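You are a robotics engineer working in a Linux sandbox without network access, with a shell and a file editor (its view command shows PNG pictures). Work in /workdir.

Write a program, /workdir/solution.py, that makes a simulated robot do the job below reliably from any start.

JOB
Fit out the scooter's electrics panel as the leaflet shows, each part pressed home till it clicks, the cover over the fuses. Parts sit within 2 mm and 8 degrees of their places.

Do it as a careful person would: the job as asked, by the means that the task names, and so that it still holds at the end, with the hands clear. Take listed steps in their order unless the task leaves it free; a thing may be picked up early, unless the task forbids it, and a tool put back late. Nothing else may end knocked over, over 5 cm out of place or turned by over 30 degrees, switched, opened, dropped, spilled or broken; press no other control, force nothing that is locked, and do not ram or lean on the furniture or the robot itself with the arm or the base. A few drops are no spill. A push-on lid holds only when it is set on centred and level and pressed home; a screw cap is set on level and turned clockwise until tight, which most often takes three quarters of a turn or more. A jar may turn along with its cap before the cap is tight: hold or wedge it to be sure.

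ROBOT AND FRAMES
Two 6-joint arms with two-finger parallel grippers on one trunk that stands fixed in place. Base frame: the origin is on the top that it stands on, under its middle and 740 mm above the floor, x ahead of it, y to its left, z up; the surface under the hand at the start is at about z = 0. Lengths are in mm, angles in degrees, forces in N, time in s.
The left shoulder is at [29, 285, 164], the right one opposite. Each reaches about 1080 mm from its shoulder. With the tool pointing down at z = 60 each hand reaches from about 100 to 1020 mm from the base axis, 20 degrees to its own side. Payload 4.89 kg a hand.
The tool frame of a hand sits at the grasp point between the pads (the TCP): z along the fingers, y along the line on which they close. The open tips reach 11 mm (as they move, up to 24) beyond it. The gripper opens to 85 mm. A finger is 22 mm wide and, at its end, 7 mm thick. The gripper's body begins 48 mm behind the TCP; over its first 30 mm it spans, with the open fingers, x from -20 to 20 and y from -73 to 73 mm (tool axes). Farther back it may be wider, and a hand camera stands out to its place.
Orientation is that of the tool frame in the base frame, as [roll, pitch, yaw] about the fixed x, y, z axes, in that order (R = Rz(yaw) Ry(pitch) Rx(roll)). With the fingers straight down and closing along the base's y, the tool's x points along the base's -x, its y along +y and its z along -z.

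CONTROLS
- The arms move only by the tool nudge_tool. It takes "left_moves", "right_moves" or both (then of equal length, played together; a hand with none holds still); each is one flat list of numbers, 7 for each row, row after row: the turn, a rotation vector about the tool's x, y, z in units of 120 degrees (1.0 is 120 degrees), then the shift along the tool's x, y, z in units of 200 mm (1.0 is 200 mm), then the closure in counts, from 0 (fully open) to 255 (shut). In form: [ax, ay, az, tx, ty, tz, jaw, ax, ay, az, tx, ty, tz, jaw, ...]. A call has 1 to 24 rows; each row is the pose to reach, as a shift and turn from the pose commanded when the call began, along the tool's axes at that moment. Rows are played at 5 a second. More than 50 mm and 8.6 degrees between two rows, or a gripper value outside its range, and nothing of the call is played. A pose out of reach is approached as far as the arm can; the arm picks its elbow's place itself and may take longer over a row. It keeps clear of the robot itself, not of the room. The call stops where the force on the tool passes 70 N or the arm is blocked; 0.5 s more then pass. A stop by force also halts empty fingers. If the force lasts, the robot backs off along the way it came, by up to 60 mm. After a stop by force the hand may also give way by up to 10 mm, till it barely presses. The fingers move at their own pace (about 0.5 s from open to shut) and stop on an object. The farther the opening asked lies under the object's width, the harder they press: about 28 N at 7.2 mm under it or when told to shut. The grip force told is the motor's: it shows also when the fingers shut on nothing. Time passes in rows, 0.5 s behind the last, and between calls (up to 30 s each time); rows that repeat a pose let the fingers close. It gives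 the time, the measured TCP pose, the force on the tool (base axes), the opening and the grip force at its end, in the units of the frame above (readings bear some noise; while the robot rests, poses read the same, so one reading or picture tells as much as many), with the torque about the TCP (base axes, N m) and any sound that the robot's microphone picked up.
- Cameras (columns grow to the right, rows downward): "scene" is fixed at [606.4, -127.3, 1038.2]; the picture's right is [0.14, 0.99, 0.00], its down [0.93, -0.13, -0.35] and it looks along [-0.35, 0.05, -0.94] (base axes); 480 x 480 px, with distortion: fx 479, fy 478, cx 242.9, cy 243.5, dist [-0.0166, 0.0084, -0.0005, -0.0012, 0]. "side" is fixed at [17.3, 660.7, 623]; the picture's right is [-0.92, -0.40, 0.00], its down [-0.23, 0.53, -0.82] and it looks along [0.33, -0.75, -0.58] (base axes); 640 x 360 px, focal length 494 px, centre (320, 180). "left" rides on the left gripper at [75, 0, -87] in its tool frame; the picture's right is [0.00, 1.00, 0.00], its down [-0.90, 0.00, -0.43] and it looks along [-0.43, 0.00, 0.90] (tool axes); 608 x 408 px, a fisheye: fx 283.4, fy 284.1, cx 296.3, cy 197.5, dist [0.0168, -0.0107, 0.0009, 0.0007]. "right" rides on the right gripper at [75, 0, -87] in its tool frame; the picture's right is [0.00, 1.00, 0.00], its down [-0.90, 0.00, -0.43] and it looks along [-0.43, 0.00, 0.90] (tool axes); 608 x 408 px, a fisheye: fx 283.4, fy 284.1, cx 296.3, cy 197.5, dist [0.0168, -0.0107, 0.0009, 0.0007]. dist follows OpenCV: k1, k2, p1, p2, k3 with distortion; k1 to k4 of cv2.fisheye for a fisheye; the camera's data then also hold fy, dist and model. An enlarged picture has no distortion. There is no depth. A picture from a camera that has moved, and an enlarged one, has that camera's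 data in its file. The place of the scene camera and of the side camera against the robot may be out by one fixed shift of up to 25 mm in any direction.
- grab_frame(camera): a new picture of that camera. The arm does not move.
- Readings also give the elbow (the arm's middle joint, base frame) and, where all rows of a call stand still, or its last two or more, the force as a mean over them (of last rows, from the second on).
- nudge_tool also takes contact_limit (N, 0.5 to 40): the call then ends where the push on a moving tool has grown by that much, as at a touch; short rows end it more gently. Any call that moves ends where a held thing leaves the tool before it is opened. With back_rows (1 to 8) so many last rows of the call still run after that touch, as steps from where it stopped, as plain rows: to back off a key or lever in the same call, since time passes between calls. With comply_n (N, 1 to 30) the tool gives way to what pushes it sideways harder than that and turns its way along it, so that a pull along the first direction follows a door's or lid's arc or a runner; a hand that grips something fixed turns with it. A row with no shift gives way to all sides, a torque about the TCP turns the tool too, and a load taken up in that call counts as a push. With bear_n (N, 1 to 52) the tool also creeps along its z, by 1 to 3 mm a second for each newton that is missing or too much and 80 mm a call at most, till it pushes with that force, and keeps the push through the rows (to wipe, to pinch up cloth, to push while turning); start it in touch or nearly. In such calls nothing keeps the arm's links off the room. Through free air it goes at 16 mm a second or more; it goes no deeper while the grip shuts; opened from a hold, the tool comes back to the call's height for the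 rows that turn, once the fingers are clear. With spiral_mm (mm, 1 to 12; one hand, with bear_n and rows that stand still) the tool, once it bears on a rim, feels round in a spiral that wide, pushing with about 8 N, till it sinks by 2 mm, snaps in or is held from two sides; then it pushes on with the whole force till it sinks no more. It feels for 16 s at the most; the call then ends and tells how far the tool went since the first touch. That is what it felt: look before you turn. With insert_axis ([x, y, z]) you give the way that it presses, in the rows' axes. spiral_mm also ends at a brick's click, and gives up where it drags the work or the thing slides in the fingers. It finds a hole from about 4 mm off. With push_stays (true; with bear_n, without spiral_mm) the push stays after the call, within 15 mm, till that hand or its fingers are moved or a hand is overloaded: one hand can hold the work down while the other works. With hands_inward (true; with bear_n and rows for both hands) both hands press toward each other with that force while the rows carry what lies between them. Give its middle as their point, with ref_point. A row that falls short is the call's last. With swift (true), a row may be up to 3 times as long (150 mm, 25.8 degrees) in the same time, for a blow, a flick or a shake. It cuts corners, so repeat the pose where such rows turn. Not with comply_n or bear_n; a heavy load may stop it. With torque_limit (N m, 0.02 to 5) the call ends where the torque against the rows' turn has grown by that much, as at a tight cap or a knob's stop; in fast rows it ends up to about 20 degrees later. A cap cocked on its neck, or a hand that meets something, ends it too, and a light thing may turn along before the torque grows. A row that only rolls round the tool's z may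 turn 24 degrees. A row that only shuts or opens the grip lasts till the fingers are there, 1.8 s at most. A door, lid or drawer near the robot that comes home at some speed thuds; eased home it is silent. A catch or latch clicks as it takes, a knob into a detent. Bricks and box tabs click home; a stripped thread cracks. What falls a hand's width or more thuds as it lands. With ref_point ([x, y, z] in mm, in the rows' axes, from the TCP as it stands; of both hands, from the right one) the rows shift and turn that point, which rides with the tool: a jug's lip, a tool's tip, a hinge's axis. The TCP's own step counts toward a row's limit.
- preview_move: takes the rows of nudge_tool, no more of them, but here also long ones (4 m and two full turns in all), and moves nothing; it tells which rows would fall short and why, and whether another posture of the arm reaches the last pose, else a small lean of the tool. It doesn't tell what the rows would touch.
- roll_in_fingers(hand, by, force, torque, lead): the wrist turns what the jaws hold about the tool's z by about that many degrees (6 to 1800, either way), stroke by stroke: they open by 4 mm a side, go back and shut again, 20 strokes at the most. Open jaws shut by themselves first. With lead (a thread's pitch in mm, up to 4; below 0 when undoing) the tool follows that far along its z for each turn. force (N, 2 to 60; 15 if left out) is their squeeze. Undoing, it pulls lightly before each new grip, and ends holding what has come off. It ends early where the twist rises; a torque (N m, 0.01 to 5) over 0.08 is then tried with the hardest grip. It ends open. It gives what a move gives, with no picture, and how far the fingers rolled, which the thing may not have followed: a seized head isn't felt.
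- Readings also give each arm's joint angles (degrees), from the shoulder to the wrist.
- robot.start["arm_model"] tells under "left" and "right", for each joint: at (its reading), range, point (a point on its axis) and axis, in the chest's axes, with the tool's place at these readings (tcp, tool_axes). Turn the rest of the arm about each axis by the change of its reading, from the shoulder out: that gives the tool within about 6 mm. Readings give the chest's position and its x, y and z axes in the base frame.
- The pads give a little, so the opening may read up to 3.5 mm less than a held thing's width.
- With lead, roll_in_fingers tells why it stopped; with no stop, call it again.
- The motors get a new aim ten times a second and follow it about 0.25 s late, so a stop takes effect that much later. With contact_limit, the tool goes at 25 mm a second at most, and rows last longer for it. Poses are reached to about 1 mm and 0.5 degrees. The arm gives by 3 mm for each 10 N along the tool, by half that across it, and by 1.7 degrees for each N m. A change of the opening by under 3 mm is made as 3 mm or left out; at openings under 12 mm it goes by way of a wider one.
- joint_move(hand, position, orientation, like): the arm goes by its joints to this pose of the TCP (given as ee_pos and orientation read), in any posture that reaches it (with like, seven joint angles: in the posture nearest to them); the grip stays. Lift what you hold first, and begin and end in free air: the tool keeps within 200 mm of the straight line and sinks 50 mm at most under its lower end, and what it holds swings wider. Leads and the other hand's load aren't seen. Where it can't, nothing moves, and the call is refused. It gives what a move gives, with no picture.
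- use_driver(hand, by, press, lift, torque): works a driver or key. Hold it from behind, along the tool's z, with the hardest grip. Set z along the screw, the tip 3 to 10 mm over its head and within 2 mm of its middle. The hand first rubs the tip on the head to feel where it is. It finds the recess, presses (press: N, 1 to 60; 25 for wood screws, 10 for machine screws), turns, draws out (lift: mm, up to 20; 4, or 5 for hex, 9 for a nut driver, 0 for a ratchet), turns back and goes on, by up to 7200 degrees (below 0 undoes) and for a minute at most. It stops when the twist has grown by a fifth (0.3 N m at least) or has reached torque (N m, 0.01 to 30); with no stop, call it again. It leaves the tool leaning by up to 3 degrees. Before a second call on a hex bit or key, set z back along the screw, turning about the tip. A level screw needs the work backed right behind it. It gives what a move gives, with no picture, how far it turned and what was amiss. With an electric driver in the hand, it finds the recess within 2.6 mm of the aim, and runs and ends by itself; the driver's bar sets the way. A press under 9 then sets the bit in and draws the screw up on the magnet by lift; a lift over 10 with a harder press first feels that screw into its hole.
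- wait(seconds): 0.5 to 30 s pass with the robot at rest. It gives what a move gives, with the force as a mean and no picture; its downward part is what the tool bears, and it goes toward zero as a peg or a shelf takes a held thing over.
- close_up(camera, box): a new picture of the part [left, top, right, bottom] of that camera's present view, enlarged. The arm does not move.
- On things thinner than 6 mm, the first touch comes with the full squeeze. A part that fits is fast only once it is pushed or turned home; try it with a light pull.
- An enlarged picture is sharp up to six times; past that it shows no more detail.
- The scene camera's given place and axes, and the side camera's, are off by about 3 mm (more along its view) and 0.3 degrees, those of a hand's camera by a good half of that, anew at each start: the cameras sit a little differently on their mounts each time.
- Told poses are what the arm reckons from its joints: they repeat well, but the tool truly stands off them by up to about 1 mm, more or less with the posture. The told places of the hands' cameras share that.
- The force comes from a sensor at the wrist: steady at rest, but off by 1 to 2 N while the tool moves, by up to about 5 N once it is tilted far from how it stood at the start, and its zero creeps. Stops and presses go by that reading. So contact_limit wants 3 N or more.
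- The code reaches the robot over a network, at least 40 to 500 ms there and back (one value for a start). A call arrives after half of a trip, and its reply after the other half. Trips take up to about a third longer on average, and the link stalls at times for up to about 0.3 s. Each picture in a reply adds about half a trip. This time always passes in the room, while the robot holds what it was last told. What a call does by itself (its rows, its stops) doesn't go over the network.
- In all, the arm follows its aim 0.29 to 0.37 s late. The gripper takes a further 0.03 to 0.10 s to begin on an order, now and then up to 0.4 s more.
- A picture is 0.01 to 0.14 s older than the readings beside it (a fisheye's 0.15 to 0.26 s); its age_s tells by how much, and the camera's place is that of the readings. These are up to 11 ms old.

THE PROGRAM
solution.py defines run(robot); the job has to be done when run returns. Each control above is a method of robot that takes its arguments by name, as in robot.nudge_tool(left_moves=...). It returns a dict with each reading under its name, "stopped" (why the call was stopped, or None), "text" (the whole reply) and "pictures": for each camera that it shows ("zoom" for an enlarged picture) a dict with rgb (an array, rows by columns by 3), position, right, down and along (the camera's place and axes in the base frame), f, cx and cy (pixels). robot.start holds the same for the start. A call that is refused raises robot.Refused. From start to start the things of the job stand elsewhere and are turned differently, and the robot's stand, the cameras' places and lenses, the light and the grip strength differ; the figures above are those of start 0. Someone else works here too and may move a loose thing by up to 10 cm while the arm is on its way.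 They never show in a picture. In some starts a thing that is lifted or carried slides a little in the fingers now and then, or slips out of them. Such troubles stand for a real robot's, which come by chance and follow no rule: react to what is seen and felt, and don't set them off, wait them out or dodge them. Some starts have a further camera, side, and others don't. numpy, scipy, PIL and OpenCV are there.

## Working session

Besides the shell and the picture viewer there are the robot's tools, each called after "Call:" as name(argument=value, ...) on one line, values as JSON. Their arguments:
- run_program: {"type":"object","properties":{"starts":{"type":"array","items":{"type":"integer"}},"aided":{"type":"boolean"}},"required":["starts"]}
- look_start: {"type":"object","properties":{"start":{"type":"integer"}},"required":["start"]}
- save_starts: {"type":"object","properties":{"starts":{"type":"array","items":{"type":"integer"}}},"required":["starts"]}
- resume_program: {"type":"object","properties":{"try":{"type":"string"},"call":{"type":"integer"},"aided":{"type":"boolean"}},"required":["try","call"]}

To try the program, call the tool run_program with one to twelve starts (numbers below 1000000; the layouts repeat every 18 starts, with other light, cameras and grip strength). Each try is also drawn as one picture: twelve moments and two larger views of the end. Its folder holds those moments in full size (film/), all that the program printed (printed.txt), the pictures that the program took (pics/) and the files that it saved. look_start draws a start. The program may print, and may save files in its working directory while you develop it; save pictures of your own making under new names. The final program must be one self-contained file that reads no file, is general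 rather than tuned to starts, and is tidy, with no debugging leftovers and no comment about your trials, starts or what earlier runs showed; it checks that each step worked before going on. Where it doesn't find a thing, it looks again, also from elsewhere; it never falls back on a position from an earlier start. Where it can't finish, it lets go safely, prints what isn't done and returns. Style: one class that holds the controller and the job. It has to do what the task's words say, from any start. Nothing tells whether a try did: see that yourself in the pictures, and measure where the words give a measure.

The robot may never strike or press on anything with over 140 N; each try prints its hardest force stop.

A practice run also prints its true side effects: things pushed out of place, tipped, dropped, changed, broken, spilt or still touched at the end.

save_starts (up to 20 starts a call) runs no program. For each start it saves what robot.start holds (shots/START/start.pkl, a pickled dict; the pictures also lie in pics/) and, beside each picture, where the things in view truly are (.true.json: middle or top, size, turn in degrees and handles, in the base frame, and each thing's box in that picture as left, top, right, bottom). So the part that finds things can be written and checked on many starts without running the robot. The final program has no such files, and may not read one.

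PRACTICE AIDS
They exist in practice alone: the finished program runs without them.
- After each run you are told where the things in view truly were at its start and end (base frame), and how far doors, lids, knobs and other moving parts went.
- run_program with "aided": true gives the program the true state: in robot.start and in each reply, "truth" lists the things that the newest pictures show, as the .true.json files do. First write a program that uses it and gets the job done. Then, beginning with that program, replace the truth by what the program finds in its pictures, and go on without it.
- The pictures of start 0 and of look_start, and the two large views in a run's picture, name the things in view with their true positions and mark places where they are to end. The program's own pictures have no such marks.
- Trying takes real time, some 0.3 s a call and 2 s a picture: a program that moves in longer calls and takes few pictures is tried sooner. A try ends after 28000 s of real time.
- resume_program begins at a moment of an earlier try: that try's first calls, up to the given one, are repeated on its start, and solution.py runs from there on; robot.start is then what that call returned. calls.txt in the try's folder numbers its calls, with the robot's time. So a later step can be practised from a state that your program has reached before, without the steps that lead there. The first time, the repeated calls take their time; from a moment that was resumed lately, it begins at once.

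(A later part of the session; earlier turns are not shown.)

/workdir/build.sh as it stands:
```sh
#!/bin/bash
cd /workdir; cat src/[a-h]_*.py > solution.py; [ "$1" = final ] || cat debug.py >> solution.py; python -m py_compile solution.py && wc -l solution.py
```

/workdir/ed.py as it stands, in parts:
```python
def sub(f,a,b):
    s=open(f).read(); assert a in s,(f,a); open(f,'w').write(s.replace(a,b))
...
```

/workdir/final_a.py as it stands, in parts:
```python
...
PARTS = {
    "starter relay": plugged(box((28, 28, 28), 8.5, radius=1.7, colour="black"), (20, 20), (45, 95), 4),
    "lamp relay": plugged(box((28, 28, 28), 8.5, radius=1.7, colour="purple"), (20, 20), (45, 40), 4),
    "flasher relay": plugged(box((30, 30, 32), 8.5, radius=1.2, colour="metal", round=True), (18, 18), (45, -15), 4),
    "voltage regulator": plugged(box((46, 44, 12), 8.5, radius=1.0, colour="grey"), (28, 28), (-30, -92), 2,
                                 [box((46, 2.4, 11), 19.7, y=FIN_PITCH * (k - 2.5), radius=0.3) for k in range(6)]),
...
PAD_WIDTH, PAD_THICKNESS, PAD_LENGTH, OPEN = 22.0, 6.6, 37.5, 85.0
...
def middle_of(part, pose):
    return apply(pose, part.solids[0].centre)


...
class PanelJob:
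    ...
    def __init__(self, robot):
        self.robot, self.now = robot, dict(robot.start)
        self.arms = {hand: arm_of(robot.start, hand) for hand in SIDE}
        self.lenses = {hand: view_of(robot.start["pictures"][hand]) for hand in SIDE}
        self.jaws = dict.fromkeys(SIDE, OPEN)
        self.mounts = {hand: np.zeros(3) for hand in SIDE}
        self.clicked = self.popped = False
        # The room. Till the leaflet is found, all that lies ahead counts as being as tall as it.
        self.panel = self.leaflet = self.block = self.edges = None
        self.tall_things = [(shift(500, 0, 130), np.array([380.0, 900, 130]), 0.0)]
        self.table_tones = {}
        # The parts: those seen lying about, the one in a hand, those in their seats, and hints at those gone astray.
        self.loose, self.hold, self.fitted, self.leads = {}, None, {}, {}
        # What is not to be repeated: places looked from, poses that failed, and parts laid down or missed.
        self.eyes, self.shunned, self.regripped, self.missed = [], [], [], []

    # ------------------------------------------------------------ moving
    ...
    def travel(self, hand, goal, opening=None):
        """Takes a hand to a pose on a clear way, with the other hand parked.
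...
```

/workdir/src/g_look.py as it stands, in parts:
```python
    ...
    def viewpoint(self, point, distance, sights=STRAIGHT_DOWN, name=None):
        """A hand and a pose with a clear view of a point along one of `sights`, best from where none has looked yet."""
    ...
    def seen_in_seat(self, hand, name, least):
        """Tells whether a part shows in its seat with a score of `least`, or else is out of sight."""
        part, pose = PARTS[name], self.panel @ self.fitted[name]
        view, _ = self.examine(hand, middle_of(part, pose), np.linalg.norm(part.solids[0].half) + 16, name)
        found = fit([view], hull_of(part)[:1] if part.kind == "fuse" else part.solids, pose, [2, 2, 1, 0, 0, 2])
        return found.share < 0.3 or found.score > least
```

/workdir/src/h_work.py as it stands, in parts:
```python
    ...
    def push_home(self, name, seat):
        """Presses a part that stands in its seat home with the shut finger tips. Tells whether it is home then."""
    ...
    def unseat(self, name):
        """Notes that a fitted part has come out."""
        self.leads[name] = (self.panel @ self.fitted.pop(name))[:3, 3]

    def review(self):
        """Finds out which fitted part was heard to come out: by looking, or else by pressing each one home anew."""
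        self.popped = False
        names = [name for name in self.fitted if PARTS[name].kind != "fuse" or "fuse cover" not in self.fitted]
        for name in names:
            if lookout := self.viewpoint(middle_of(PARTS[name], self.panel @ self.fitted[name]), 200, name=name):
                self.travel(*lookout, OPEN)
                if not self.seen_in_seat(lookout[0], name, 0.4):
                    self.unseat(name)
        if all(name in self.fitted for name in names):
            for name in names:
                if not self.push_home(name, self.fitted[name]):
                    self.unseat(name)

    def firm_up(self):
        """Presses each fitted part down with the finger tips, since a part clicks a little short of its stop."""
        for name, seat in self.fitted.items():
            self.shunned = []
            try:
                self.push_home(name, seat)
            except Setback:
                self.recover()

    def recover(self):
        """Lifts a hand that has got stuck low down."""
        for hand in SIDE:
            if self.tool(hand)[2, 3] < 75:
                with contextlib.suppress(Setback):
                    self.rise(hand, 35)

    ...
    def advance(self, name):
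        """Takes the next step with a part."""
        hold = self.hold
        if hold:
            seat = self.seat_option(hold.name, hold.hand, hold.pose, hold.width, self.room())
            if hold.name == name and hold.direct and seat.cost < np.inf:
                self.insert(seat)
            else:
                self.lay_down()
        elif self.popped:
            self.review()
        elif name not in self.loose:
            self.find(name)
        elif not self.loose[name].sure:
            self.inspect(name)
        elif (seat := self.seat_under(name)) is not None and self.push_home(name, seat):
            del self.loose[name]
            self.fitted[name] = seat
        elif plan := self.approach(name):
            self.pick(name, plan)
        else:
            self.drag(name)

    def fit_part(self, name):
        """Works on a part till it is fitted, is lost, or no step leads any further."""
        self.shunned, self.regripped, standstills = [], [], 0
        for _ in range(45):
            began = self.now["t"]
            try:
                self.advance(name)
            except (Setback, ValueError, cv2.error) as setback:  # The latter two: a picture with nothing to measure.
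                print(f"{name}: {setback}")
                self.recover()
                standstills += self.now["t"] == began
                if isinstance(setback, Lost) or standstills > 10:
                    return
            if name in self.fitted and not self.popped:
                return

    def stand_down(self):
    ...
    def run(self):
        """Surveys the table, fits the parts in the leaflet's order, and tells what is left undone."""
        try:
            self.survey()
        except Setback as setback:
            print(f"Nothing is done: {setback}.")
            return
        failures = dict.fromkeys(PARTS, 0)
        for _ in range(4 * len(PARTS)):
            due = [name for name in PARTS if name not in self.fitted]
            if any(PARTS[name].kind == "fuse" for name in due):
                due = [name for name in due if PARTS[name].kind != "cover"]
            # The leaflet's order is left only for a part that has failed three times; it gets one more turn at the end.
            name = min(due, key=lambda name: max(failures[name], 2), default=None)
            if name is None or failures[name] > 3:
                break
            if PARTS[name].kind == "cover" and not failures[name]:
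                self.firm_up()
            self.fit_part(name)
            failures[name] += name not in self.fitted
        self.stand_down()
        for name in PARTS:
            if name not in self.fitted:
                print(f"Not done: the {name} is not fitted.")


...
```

View /workdir/v/m.png

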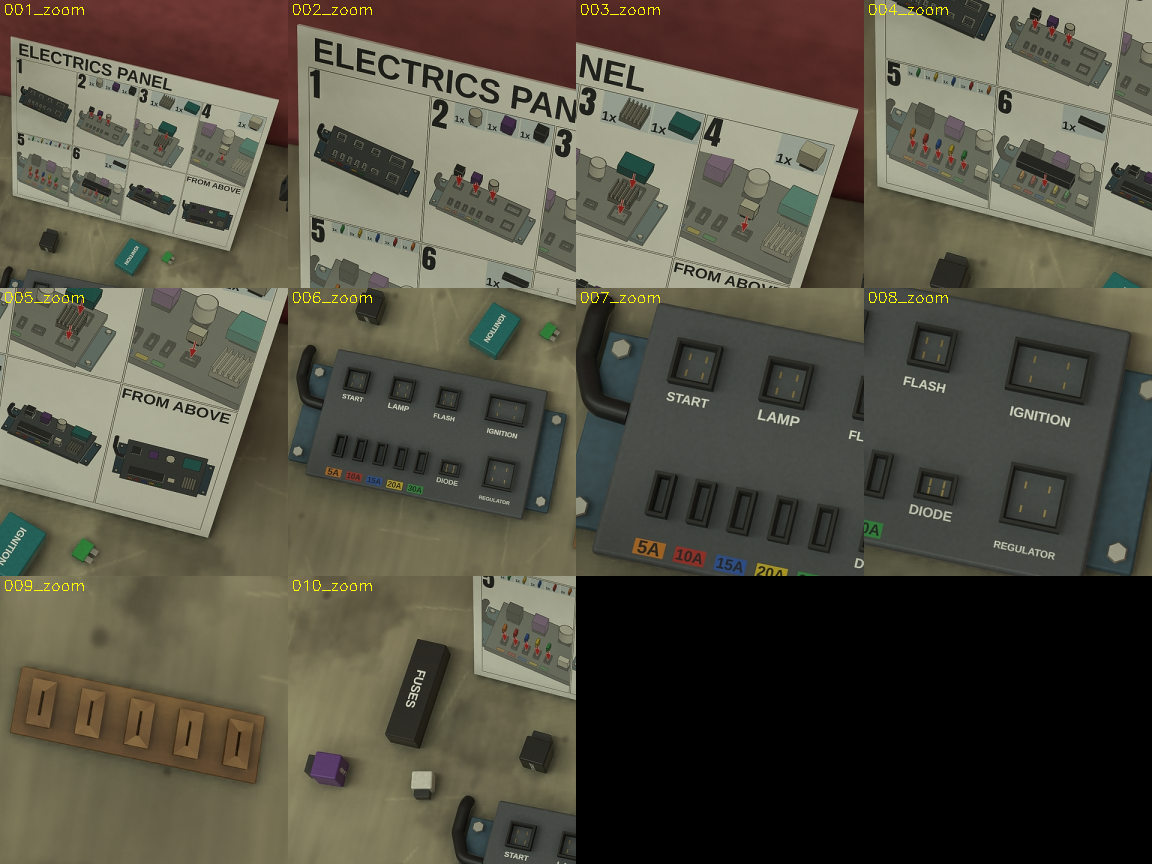

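```bash
cd /workdir && cp -r src src_v6 && cat ed.py && python - <<'E'
from ed import *
sub(H, '''    def review(self):
        """Finds out which fitted part was heard to come out: by looking, or else by pressing each one home anew."""
        self.popped = False
        names = [name for name in self.fitted if PARTS[name].kind != "fuse" or "fuse cover" not in self.fitted]
        for name in names:
            if lookout := self.viewpoint(middle_of(PARTS[name], self.panel @ self.fitted[name]), 200, name=name):
                self.travel(*lookout, OPEN)
                if not self.seen_in_seat(lookout[0], name, 0.4):
                    self.unseat(name)
''', '''    def check_seat(self, name):
        """Looks whether a fitted part is still in its seat."""
        if lookout := self.viewpoint(middle_of(PARTS[name], self.panel @ self.fitted[name]), 200, name=name):
            self.travel(*lookout, OPEN)
            if not self.seen_in_seat(lookout[0], name, 0.4):
                self.unseat(name)

    def review(self):
        """Finds out which fitted part was heard to come out: by looking, or else by pressing each one home anew."""
        self.popped = False
        names = [name for name in self.fitted if PARTS[name].kind != "fuse" or "fuse cover" not in self.fitted]
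        for name in names:
            self.check_seat(name)
''')
sub(H, '''    def firm_up(self):
        """Presses each fitted part down with the finger tips, since a part clicks a little short of its stop."""
        for name, seat in self.fitted.items():
            self.shunned = []
            try:
                self.push_home(name, seat)
            except Setback:
                self.recover()
''', '''    def firm_up(self, name):
        """Presses a fitted part down with the finger tips, since it clicks a little short of its stop."""
        self.firm.append(name)
        self.shunned = []
        if not self.push_home(name, self.fitted[name]):
            self.check_seat(name)
''')
sub(H, '''            self.review()
        elif name not in self.loose:''', '''            self.review()
        elif PARTS[name].kind == "cover" and (proud := [other for other in self.fitted if other not in self.firm]):
            self.firm_up(proud[0])
        elif name not in self.loose:''')
sub(H, '''        """Works on a part till it is fitted, is lost, or no step leads any further."""
        self.shunned, self.regripped, standstills = [], [], 0
''', '''        """Works on a part till it is fitted or lost, another has come out, or no step leads any further."""
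        self.shunned, self.regripped, standstills, before = [], [], 0, set(self.fitted)
''')
sub(H, '''            if name in self.fitted and not self.popped:
                return
''', '''            if set(self.fitted) != before and not self.popped:
                return
''')
sub(H, '''            if PARTS[name].kind == "cover" and not failures[name]:
                self.firm_up()
''', '')
sub(F, '''        self.loose, self.hold, self.fitted, self.leads = {}, None, {}, {}
        # What is not to be repeated: places looked from, poses that failed, and parts laid down or missed.
        self.eyes, self.shunned, self.regripped, self.missed = [], [], [], []
''', '''        self.loose, self.hold, self.fitted, self.leads = {}, None, {}, {}
        # What is not to be repeated: places looked from, poses that failed, and parts laid down, missed or made firm.
        self.eyes, self.shunned, self.regripped, self.missed, self.firm = [], [], [], [], []
''')
E
diff -r src_v6 src; awk 'length>120' src/*.py | wc -l; cat src/g_look.py
```

```text
def sub(f,a,b):
    s=open(f).read(); assert a in s,(f,a); open(f,'w').write(s.replace(a,b))
def cut(f,a,b,new):
    s=open(f).read(); i=s.index(a); j=s.index(b,i) if b else len(s); open(f,'w').write(s[:i]+new+s[j:])
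A,B,C,D,E_,F,G,H=['/workdir/src/'+n+'.py' for n in 'a_geometry b_camera c_fit d_plan e_grasp f_job g_look h_work'.split()]
diff -r src_v6/f_job.py src/f_job.py
27,28c27,28
<         # What is not to be repeated: places looked from, poses that failed, and parts laid down or missed.
<         self.eyes, self.shunned, self.regripped, self.missed = [], [], [], []
---
>         # What is not to be repeated: places looked from, poses that failed, and parts laid down, missed or made firm.
>         self.eyes, self.shunned, self.regripped, self.missed, self.firm = [], [], [], [], []
diff -r src_v6/h_work.py src/h_work.py
158a159,165
>     def check_seat(self, name):
>         """Looks whether a fitted part is still in its seat."""
>         if lookout := self.viewpoint(middle_of(PARTS[name], self.panel @ self.fitted[name]), 200, name=name):
>             self.travel(*lookout, OPEN)
>             if not self.seen_in_seat(lookout[0], name, 0.4):
>                 self.unseat(name)
> 
164,167c171
<             if lookout := self.viewpoint(middle_of(PARTS[name], self.panel @ self.fitted[name]), 200, name=name):
<                 self.travel(*lookout, OPEN)
<                 if not self.seen_in_seat(lookout[0], name, 0.4):
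<                     self.unseat(name)
---
>             self.check_seat(name)
173,180c177,182
<     def firm_up(self):
<         """Presses each fitted part down with the finger tips, since a part clicks a little short of its stop."""
<         for name, seat in self.fitted.items():
<             self.shunned = []
<             try:
<                 self.push_home(name, seat)
<             except Setback:
<                 self.recover()
---
>     def firm_up(self, name):
>         """Presses a fitted part down with the finger tips, since it clicks a little short of its stop."""
>         self.firm.append(name)
>         self.shunned = []
>         if not self.push_home(name, self.fitted[name]):
>             self.check_seat(name)
201a204,205
>         elif PARTS[name].kind == "cover" and (proud := [other for other in self.fitted if other not in self.firm]):
>             self.firm_up(proud[0])
215,216c219,220
<         """Works on a part till it is fitted, is lost, or no step leads any further."""
<         self.shunned, self.regripped, standstills = [], [], 0
---
>         """Works on a part till it is fitted or lost, another has come out, or no step leads any further."""
>         self.shunned, self.regripped, standstills, before = [], [], 0, set(self.fitted)
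227c231
<             if name in self.fitted and not self.popped:
---
>             if set(self.fitted) != before and not self.popped:
258,259d261
<             if PARTS[name].kind == "cover" and not failures[name]:
<                 self.firm_up()
0

    # ------------------------------------------------------------ looking

    def view(self, hand, picture):
        view, tool = view_of(picture), self.tool(hand)
        view.pose[:3, 3] -= tool[:3, :3] @ self.mounts[hand]
        view.blinds = hand_blinds(tool, self.opening(hand))
        return view

    def look(self, hand):
        return self.view(hand, self.call("grab_frame", camera=hand)["pictures"][hand])

    def zoom(self, hand, point, radius):
        lens = self.lenses[hand]
        lens.pose = self.tool(hand) @ MOUNT
        size, half = np.array(lens.rgb.shape[1::-1]), min(max(51.0, radius * scale_at(lens, point)), 200.0)
        middle = np.clip(project(lens, point), half, size - half)
        frame = [*map(float, middle - half), *map(float, middle + half)]
        return self.view(hand, self.call("close_up", camera=hand, box=frame)["pictures"]["zoom"])

    def calibrate(self, hand):
        """Finds from the open pads how far the hand's camera sits off its told place."""
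        tool, pads = self.tool(hand), [pad_lines(self.opening(hand))]
        view = self.zoom(hand, tool[:3, 3], 62)
        view.blinds, starts = [], itertools.product((-2.5, 0, 2.5), (-1, 1), (-2.5, 0, 2.5))
        best = max((fit([view], pads, tool @ shift(*start), [3, 3, 3, 0, 0, 0], tool, reach=2) for start in starts),
                   key=lambda found: found.score)
        if best.score > 0.6:
            self.mounts[hand] += (inverse(tool) @ best.pose)[:3, 3]

    def bulk(self, hand):
        """What stands between a hand's camera and the table, besides its own fingers."""
        things = POST + limb_obstacles(self.arms[OTHER[hand]], self.joints(OTHER[hand]))
        return things + [piece for side, arm in self.arms.items() for piece in trunk_obstacles(arm, self.joints(side))]

    def table_chart(self, hand, view, **extent):
        """A chart of what a view shows of the table, as far as its bounds are known."""
        chart = chart_of(view, grown(self.bulk(hand), 2), **extent)
        chart.seen &= chart.steep
        chart.table = self.table_tones[hand] if hand in self.table_tones else table_tone(chart)
        if self.edges:
            x, y, (ahead, left, right) = chart.points[..., 0], chart.points[..., 1], np.subtract(self.edges, 10)
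            chart.seen &= (x > 20) & (x < ahead) & (y < left) & (-y < right) & ~shadow(chart, self.tall_things, 6)
        return chart

    def survey(self):
        """Finds the panel, the leaflet, the fuse block and the table's edges, and then the parts."""
        for hand in SIDE:
            self.rise(hand, max(350 - self.tool(hand)[2, 3], 0))
        views, charts = [], []
        for aside in (0, -70, 70):
            for hand, station in STATIONS:
                self.travel(hand, shift(aside) @ station)
                if not self.mounts[hand].any():
                    self.calibrate(hand)
                views.append(self.look(hand))
                charts.append(self.table_chart(hand, views[-1]))
                self.table_tones[hand] = charts[-1].table
            guesses = faces(charts, "grey", shift(z=PANEL_TOP), 2 * PANEL[0].half[:2],
                            pose_grid(range(200, 560, 15), range(-300, 301, 15), range(-90, 90, 12)))
            panel = fixture(views, PANEL, itertools.islice(guesses, 2), (0, 180))
            if panel.score > 0.4:
                break
        else:
            raise Setback("the panel is not to be seen")
        self.panel = panel.pose
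        for chart in charts:
            chart.seen &= ~shadow(chart, placed(self.panel, PANEL_BULK), 2)
        leaflet = next(faces(charts, "white", SHEET_LEAN @ shift(z=100) @ turn("y", 90), (200, 420),
                             pose_grid(range(380, 760, 12), range(-360, 361, 15), range(-30, 31, 10))))
        sheet = fixture(views, [SHEET], [leaflet @ SHEET_LEAN])
        self.leaflet = sheet.pose @ inverse(SHEET_LEAN) if sheet.score > 0.4 else leaflet
        self.tall_things = leaflet_obstacles(self.leaflet)
        for chart in charts:
            chart.seen &= ~shadow(chart, self.tall_things + placed(self.leaflet @ SHEET_LEAN, [SHEET]), 8)
        self.edges = table_edges(charts)
        guesses = faces(charts, "brown", shift(z=5), 2 * BLOCK[0].half[:2],
                        pose_grid(range(140, 600, 12), range(-500, 501, 20), range(-90, 90, 15)))
        blocks = [fixture(views, BLOCK, [guess]) for guess in itertools.islice(guesses, 4)]
        self.block = blocks[np.argmax([block.score - 0.03 * rank for rank, block in enumerate(blocks)])].pose
        for hand, station in reversed(STATIONS):
            if len(self.loose) < len(PARTS):
                with contextlib.suppress(Setback):
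                    self.travel(hand, station)
                    self.scan(hand, self.look(hand))

    def examine(self, hand, point, radius, without):
        """An enlarged view of a place and its chart; the known things, but for one part, are marked in both."""
        view = self.zoom(hand, point, radius)
        chart = chart_of(view, self.tall_things, footprint(view.pose[:3, 3], point), (radius + 50,) * 2, 1.0)
        others = [thing for thing in self.flat_things(without) + self.bulk(hand)
                  if np.linalg.norm(thing[0][:2, 3] - point[:2]) < radius + 100 + np.linalg.norm(thing[1]) + thing[2]]
        chart.table = view.table = self.table_tones[hand]
        chart.known = shadow(chart, others, 2)
        view.blinds += grown(others, -3) + self.tall_things
        return view, chart

    def scan(self, hand, view):
        """Looks for parts on the table where none is known to lie, and forgets those that have gone."""
        chart = self.table_chart(hand, view)
        self.eyes.append(chart.eye)
        for name, found in list(self.loose.items()):
            place = shadow(chart, placed(found.pose, PARTS[name].solids[:1]))
            if place.any() and colour_mask(chart, "table")[place].mean() > 0.9:
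                self.leads[name] = self.loose.pop(name).pose[:3, 3]
        for name, part in PARTS.items():
            names = [other for other in family_of(name) if other not in self.fitted]
            if names[:1] == [name]:
                colour = part.solids[0].colour
                mask, sizes = colour_mask(chart, colour), (6, 90) if colour in HUES else (10, 200)
                for _ in range(2 * len(names) + 1):
                    for point, radius in blobs(chart, mask & ~shadow(chart, self.flat_things(), 3), *sizes)[:1]:
                        if not self.identify(hand, names, point, radius):
                            mask &= np.linalg.norm(chart.points - point, axis=2) > radius + 2

    def identify(self, hand, names, point, radius):
        """Notes the part, out of some, that lies at a patch of the table. Tells whether there is one."""
        view, chart = self.examine(hand, point, min(radius, 75) + 22, None)
        ranges = {name: np.clip(radius + 6 - np.median(PARTS[name].solids[0].half), 9, 36) for name in names}
        sightings = {name: recognise(view, chart, PARTS[name], point, ranges[name]) for name in names}
        name = max(sightings, key=lambda name: sightings[name].score)
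        found = sightings[name]
        fixtures = stacked(placed(self.panel, PANEL_BULK) + placed(self.block, BLOCK))
        if found.score < 0.5 or found.share < 0.6 or box_gaps(found.pose, hull_of(PARTS[name]), fixtures).min() < -5:
            if found.score > 0.3 and name not in self.loose:
                self.leads.setdefault(name, point)
            return False
        if name in self.loose and self.loose[name].score > found.score:
            return False
        found.pose = squared(view, PARTS[name], found.pose)
        found.sure = found.score > 0.8 and PARTS[name].kind == "fuse"
        self.loose[name] = found
        return True

    def decoys(self, name):
        """The label on the panel that has a part's colour."""
        return placed(self.panel, [label for label in LABELS if label.colour == PARTS[name].solids[0].colour])

    def suspects(self, hand, view, name):
        """Points where a part may lie that is not found on the bare table: on or against the other things."""
        body, eye = PARTS[name].solids[0], view.pose[:3, 3]
        chart, things = self.table_chart(hand, view, middle=eye, half=(260, 260), cell=1.0), self.flat_things()
        mask, sizes = colour_mask(chart, body.colour, VIVID) & ~shadow(chart, self.decoys(name), 2), (3, 25)
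        if body.colour not in HUES:
            on_top = [thing for thing in things if thing[0][2, 3] > PANEL_TOP]
            top = chart.seen & shadow(chart, widened(placed(self.panel, [PANEL_FACE]), -4)) & ~shadow(chart, on_top, 3)
            light = chart.tones[..., 0] - np.median(chart.tones[top, 0] if top.any() else 0)
            mask, sizes = mask & ~shadow(chart, things, 4) | top & (np.abs(light) > 0.28), (8, 130)
        for point, _ in blobs(chart, mask, *sizes):
            ray = np.linspace(footprint(eye, point, 100), point, 101)
            gaps = ball_gaps(np.pad(ray, ((0, 0), (0, 1))), stacked(TABLE + things)).min(axis=0)
            yield ray[np.argmax(gaps < body.half.min())]

    def locate(self, name, point):
        """Looks from above and from two sides for a part that lies on other things or leans on them."""
        part, views, sights = PARTS[name], [], STRAIGHT_DOWN
        slants = np.array([(turn("z", yaw) @ turn("y", 150))[:3, 2] for yaw in range(0, 360, 30)])
        for _ in range(3):
            if lookout := self.viewpoint(point, 190, sights, name):
                self.travel(*lookout, OPEN)
                views.append(self.examine(lookout[0], point, np.linalg.norm(part.solids[0].half) + 33, name)[0])
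                slants = slants[slants[:, :2] @ unit(point - views[-1].pose[:3, 3])[:2] < 0.06]
            sights = slants
        if len(views) < 2:
            return Record(score=0.0)
        found = pinpoint(views, part, point, self.decoys(name), stacked(TABLE + self.flat_things(name, -1.5, RIMS)))
        found.sure = True
        return found

    def viewpoint(self, point, distance, sights=STRAIGHT_DOWN, name=None):
        """A hand and a pose with a clear view of a point along one of `sights`, best from where none has looked yet."""
        room, options, low_things = self.room(), [], self.flat_things(name, -1.5)
        for hand, yaw, tilt in itertools.product(SIDE, range(0, 360, 30), (-35, -10, 5, 20, 35)):
            sight = apply(turn("z", yaw) @ turn("y", tilt) @ DOWN, unit([-0.15, 0, 1]))
            eye = point - distance * sight
            tool = camera_pose(eye, yaw, tilt)
            cost = self.crowding(hand, tool, finger_sweep(OPEN, 0), room) + self.dislike(hand, tool)
            if cost < np.inf and not hidden(point[None], eye, self.tall_things + POST + self.trunks(hand, tool))[0]:
                cost += (np.abs(arm_joints(self.arms[hand], tool) - self.joints(hand)).max() / 200
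                         + 4 * np.linalg.norm(sights - sight, axis=1).min() + overreach(hand, point))
                cost += 3 * hidden(point + offsets_within(7, 7), eye, low_things).mean() * bool(name)
                options.append((cost + sum(np.linalg.norm(eye - old) < 30 for old in self.eyes), hand, tool))
        return min(options, key=lambda option: option[0])[1:] if options else None

    def trunks(self, hand, tool):
        """The bases and upper arms of both sides while one hand is at a pose."""
        return [piece for side, arm in self.arms.items()
                for piece in trunk_obstacles(arm, arm_joints(arm, tool if side == hand else PARK[side]))]

    def lookouts(self, name):
        """Yields the places from which to look for a part, the likeliest first."""
        over_things = [apply(self.panel, [0, 65, 10]), apply(self.panel, [0, -65, 10]), apply(self.block, [0, 0, 10])]
        for place in [*over_things, *STATIONS, *itertools.product((180, 480), (0, -280, 280, -480, 480), [10])]:
            if name in self.leads:
                yield self.viewpoint(np.array([*self.leads.pop(name)[:2], 10.0]), 290)
            yield self.viewpoint(np.array(place, float), 310) if len(place) == 3 else place

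    def find(self, name):
        """Searches for a part. A doubtful sighting is taken only once further looks have shown nothing better."""
        tried, best = [], Record(score=0.0)
        for count, (hand, pose) in enumerate(filter(None, self.lookouts(name))):
            enough = max(0.58 - 0.03 * count, 0.45)
            with contextlib.suppress(Setback):
                self.travel(hand, pose, OPEN)
                view = self.look(hand)
                self.scan(hand, view)
                for point in list(itertools.islice(self.suspects(hand, view, name), 3)):
                    new = all(np.linalg.norm(point[:2] - old[:2]) > 15 for old in tried)
                    if new and name not in self.loose and best.score < enough:
                        tried.append(point)
                        best = max(best, self.locate(name, point), key=lambda found: found.score)
            if name in self.loose or best.score > enough:
                self.loose.setdefault(name, best)
                return
        raise Lost("it is not to be seen")

    def inspect(self, name):
        """Makes sure from close by which way round a part lies: from straight above, or at a slant for the cover."""
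        part, pose = PARTS[name], self.loose[name].pose
        middle, sights = middle_of(part, pose), STRAIGHT_DOWN
        if part.kind == "cover":
            sights = np.array([(turn("z", bearing(pose[:3, 1])) @ turn("x", tilt))[:3, 2] for tilt in (153, 207)])
        if lookout := self.viewpoint(middle, 200, sights, name):
            self.travel(*lookout, OPEN)
            self.eyes.append(apply(lookout[1], CAMERA))
            del self.loose[name]
            rivals = [other for other in family_of(name) if other not in self.fitted]
            self.identify(lookout[0], rivals, middle, part.solids[0].half.max() + 10)
            if name not in self.loose:
                self.leads[name] = middle
                raise Setback("it is not where it was")
        self.loose[name].sure = True
        doubtful = self.missed.count(name) > 1 or self.loose[name].score < 0.55
        if doubtful and (found := self.locate(name, middle)).score > 0.45:
            self.loose[name] = found

    def track(self, hand, name):
        """Measures, from just above it, where a part lies now."""
        part, known = PARTS[name], self.loose[name].pose
        middle, plain = middle_of(part, known), lies_plainly(part, known)
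        view, chart = self.examine(hand, middle, np.linalg.norm(part.solids[0].half) + 22, name)
        poses = [about(middle, turn("z", yaw)) @ known for yaw in (0, -4, 4)]
        guesses = [known, *sweep([view], part.solids, poses, 7 if plain else 3, 0.8)]
        if plain:
            found = max((rested(view, chart, part, pose) for pose in guesses),
                        key=lambda found: found.score + found.edges)
            there = max(found.score, found.edges) > 0.5
        else:
            found = max((fit([view], part.solids, pose, [1.5, 1.5, 0, 0, 0, 3], reach=1.5) for pose in guesses),
                        key=lambda found: found.score)
            found.pose, there = found.pose if found.share > 0.4 else known, found.score > 0.35 or found.share < 0.4
        if not there:
            self.missed.append(name)
            self.shunned.append((hand, self.tool(hand)))
            self.leads[name] = self.loose.pop(name).pose[:3, 3]
            raise Setback("it is not where it was")
        found.pose, found.sure = squared(view, part, found.pose), True
        self.loose[name] = found

    def measure_hold(self):
        """Finds how the held part sits in the fingers, where it may have slid or swung. Tells whether it could."""
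        hold, tool = self.hold, self.tool(self.hold.hand)
        part, pose = PARTS[hold.name], tool @ hold.pose
        body, middle, across = part.solids[0], middle_of(part, pose), tool[:3, 1]
        view = self.zoom(hold.hand, middle, np.linalg.norm(body.half) + 16)
        aside = unit(np.cross(across, middle - view.pose[:3, 3]))
        axes = pose_of(np.array([aside, across, np.cross(aside, across)]).T)
        if part.kind == "fuse":
            # A fuse is too small to show how far off it is or how it has swung.
            starts, spread = [shift(*slide * aside) @ pose for slide in (0, -3, 3)], [2, 1, 0.25, 0.3, 0.5, 0.3]
        else:
            starts = [shift(*apply(axes, [slide, 0, depth])) @ about(middle, spin(pitch * across)) @ pose
                      for slide in (0, -4, 4, -8, 8) for depth in (0, 3) for pitch in (0, -10, 10)]
            starts += lookalikes(part, squared(view, part, pose))
            spread = [2, 1, 3, 0.3, 1.5, 0.3]

        def merit(found):
            moved = np.linalg.norm(middle_of(part, found.pose) - middle)
            swung = np.degrees(np.linalg.norm(np.cross(found.pose[:3, 2], pose[:3, 2])))
            turned = swung if body.round else apart(found.pose, pose)[1]
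            return found.score - min(0.1, 0.025 * max(moved - 1.5, 0)) - 0.01 * turned

        found = max((fit([view], part.solids, start, spread, axes) for start in starts), key=merit)
        if found.score > 0.45:
            hold.pose = inverse(tool) @ squared(view, part, found.pose)
        return found.score > 0.45

    def measure_panel(self):
        """The panel's pose as the holding hand sees it, which is truest for the arm's posture of the moment."""
        part, pose = PARTS[self.hold.name], self.tool(self.hold.hand) @ self.hold.pose
        view = self.zoom(self.hold.hand, middle_of(part, pose) - [0, 0, 15], 75)
        blinds = placed(pose, part.solids) + [thing for name, seat in self.fitted.items()
                                              for thing in placed(self.panel @ seat, hull_of(PARTS[name]))]
        found = max((fit([view], PANEL, shift(x, y) @ self.panel, [3, 3, 0.7, 0, 0, 0.6], blinds=blinds)
                     for x, y in ((0, 0), (-2, -2), (-2, 2), (2, -2), (2, 2))), key=lambda found: found.score)
        return found.pose if found.score > 0.3 else self.panel

    def seen_in_seat(self, hand, name, least):
        """Tells whether a part shows in its seat with a score of `least`, or else is out of sight."""
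        part, pose = PARTS[name], self.panel @ self.fitted[name]
        view, _ = self.examine(hand, middle_of(part, pose), np.linalg.norm(part.solids[0].half) + 16, name)
        found = fit([view], hull_of(part)[:1] if part.kind == "fuse" else part.solids, pose, [2, 2, 1, 0, 0, 2])
        return found.share < 0.3 or found.score > least
```

```bash
cd /workdir && ./build.sh final && cp solution.py final_b.py && md5sum solution.py && python unused.py && python -c "import ast;ast.parse(open('solution.py').read())" && grep -n "open(\|pickle\|truth\|import " solution.py
```

```text
2042 solution.py
664ac061e80568854d92feb88b7d47dc  solution.py
unused method __init__
unused fn run
['__init__']
2:import contextlib
3:import functools
4:import itertools
5:from types import SimpleNamespace as Record
7:import cv2
8:import numpy as np
9:from scipy.sparse.csgraph import dijkstra
10:from scipy.spatial.transform import Rotation
```

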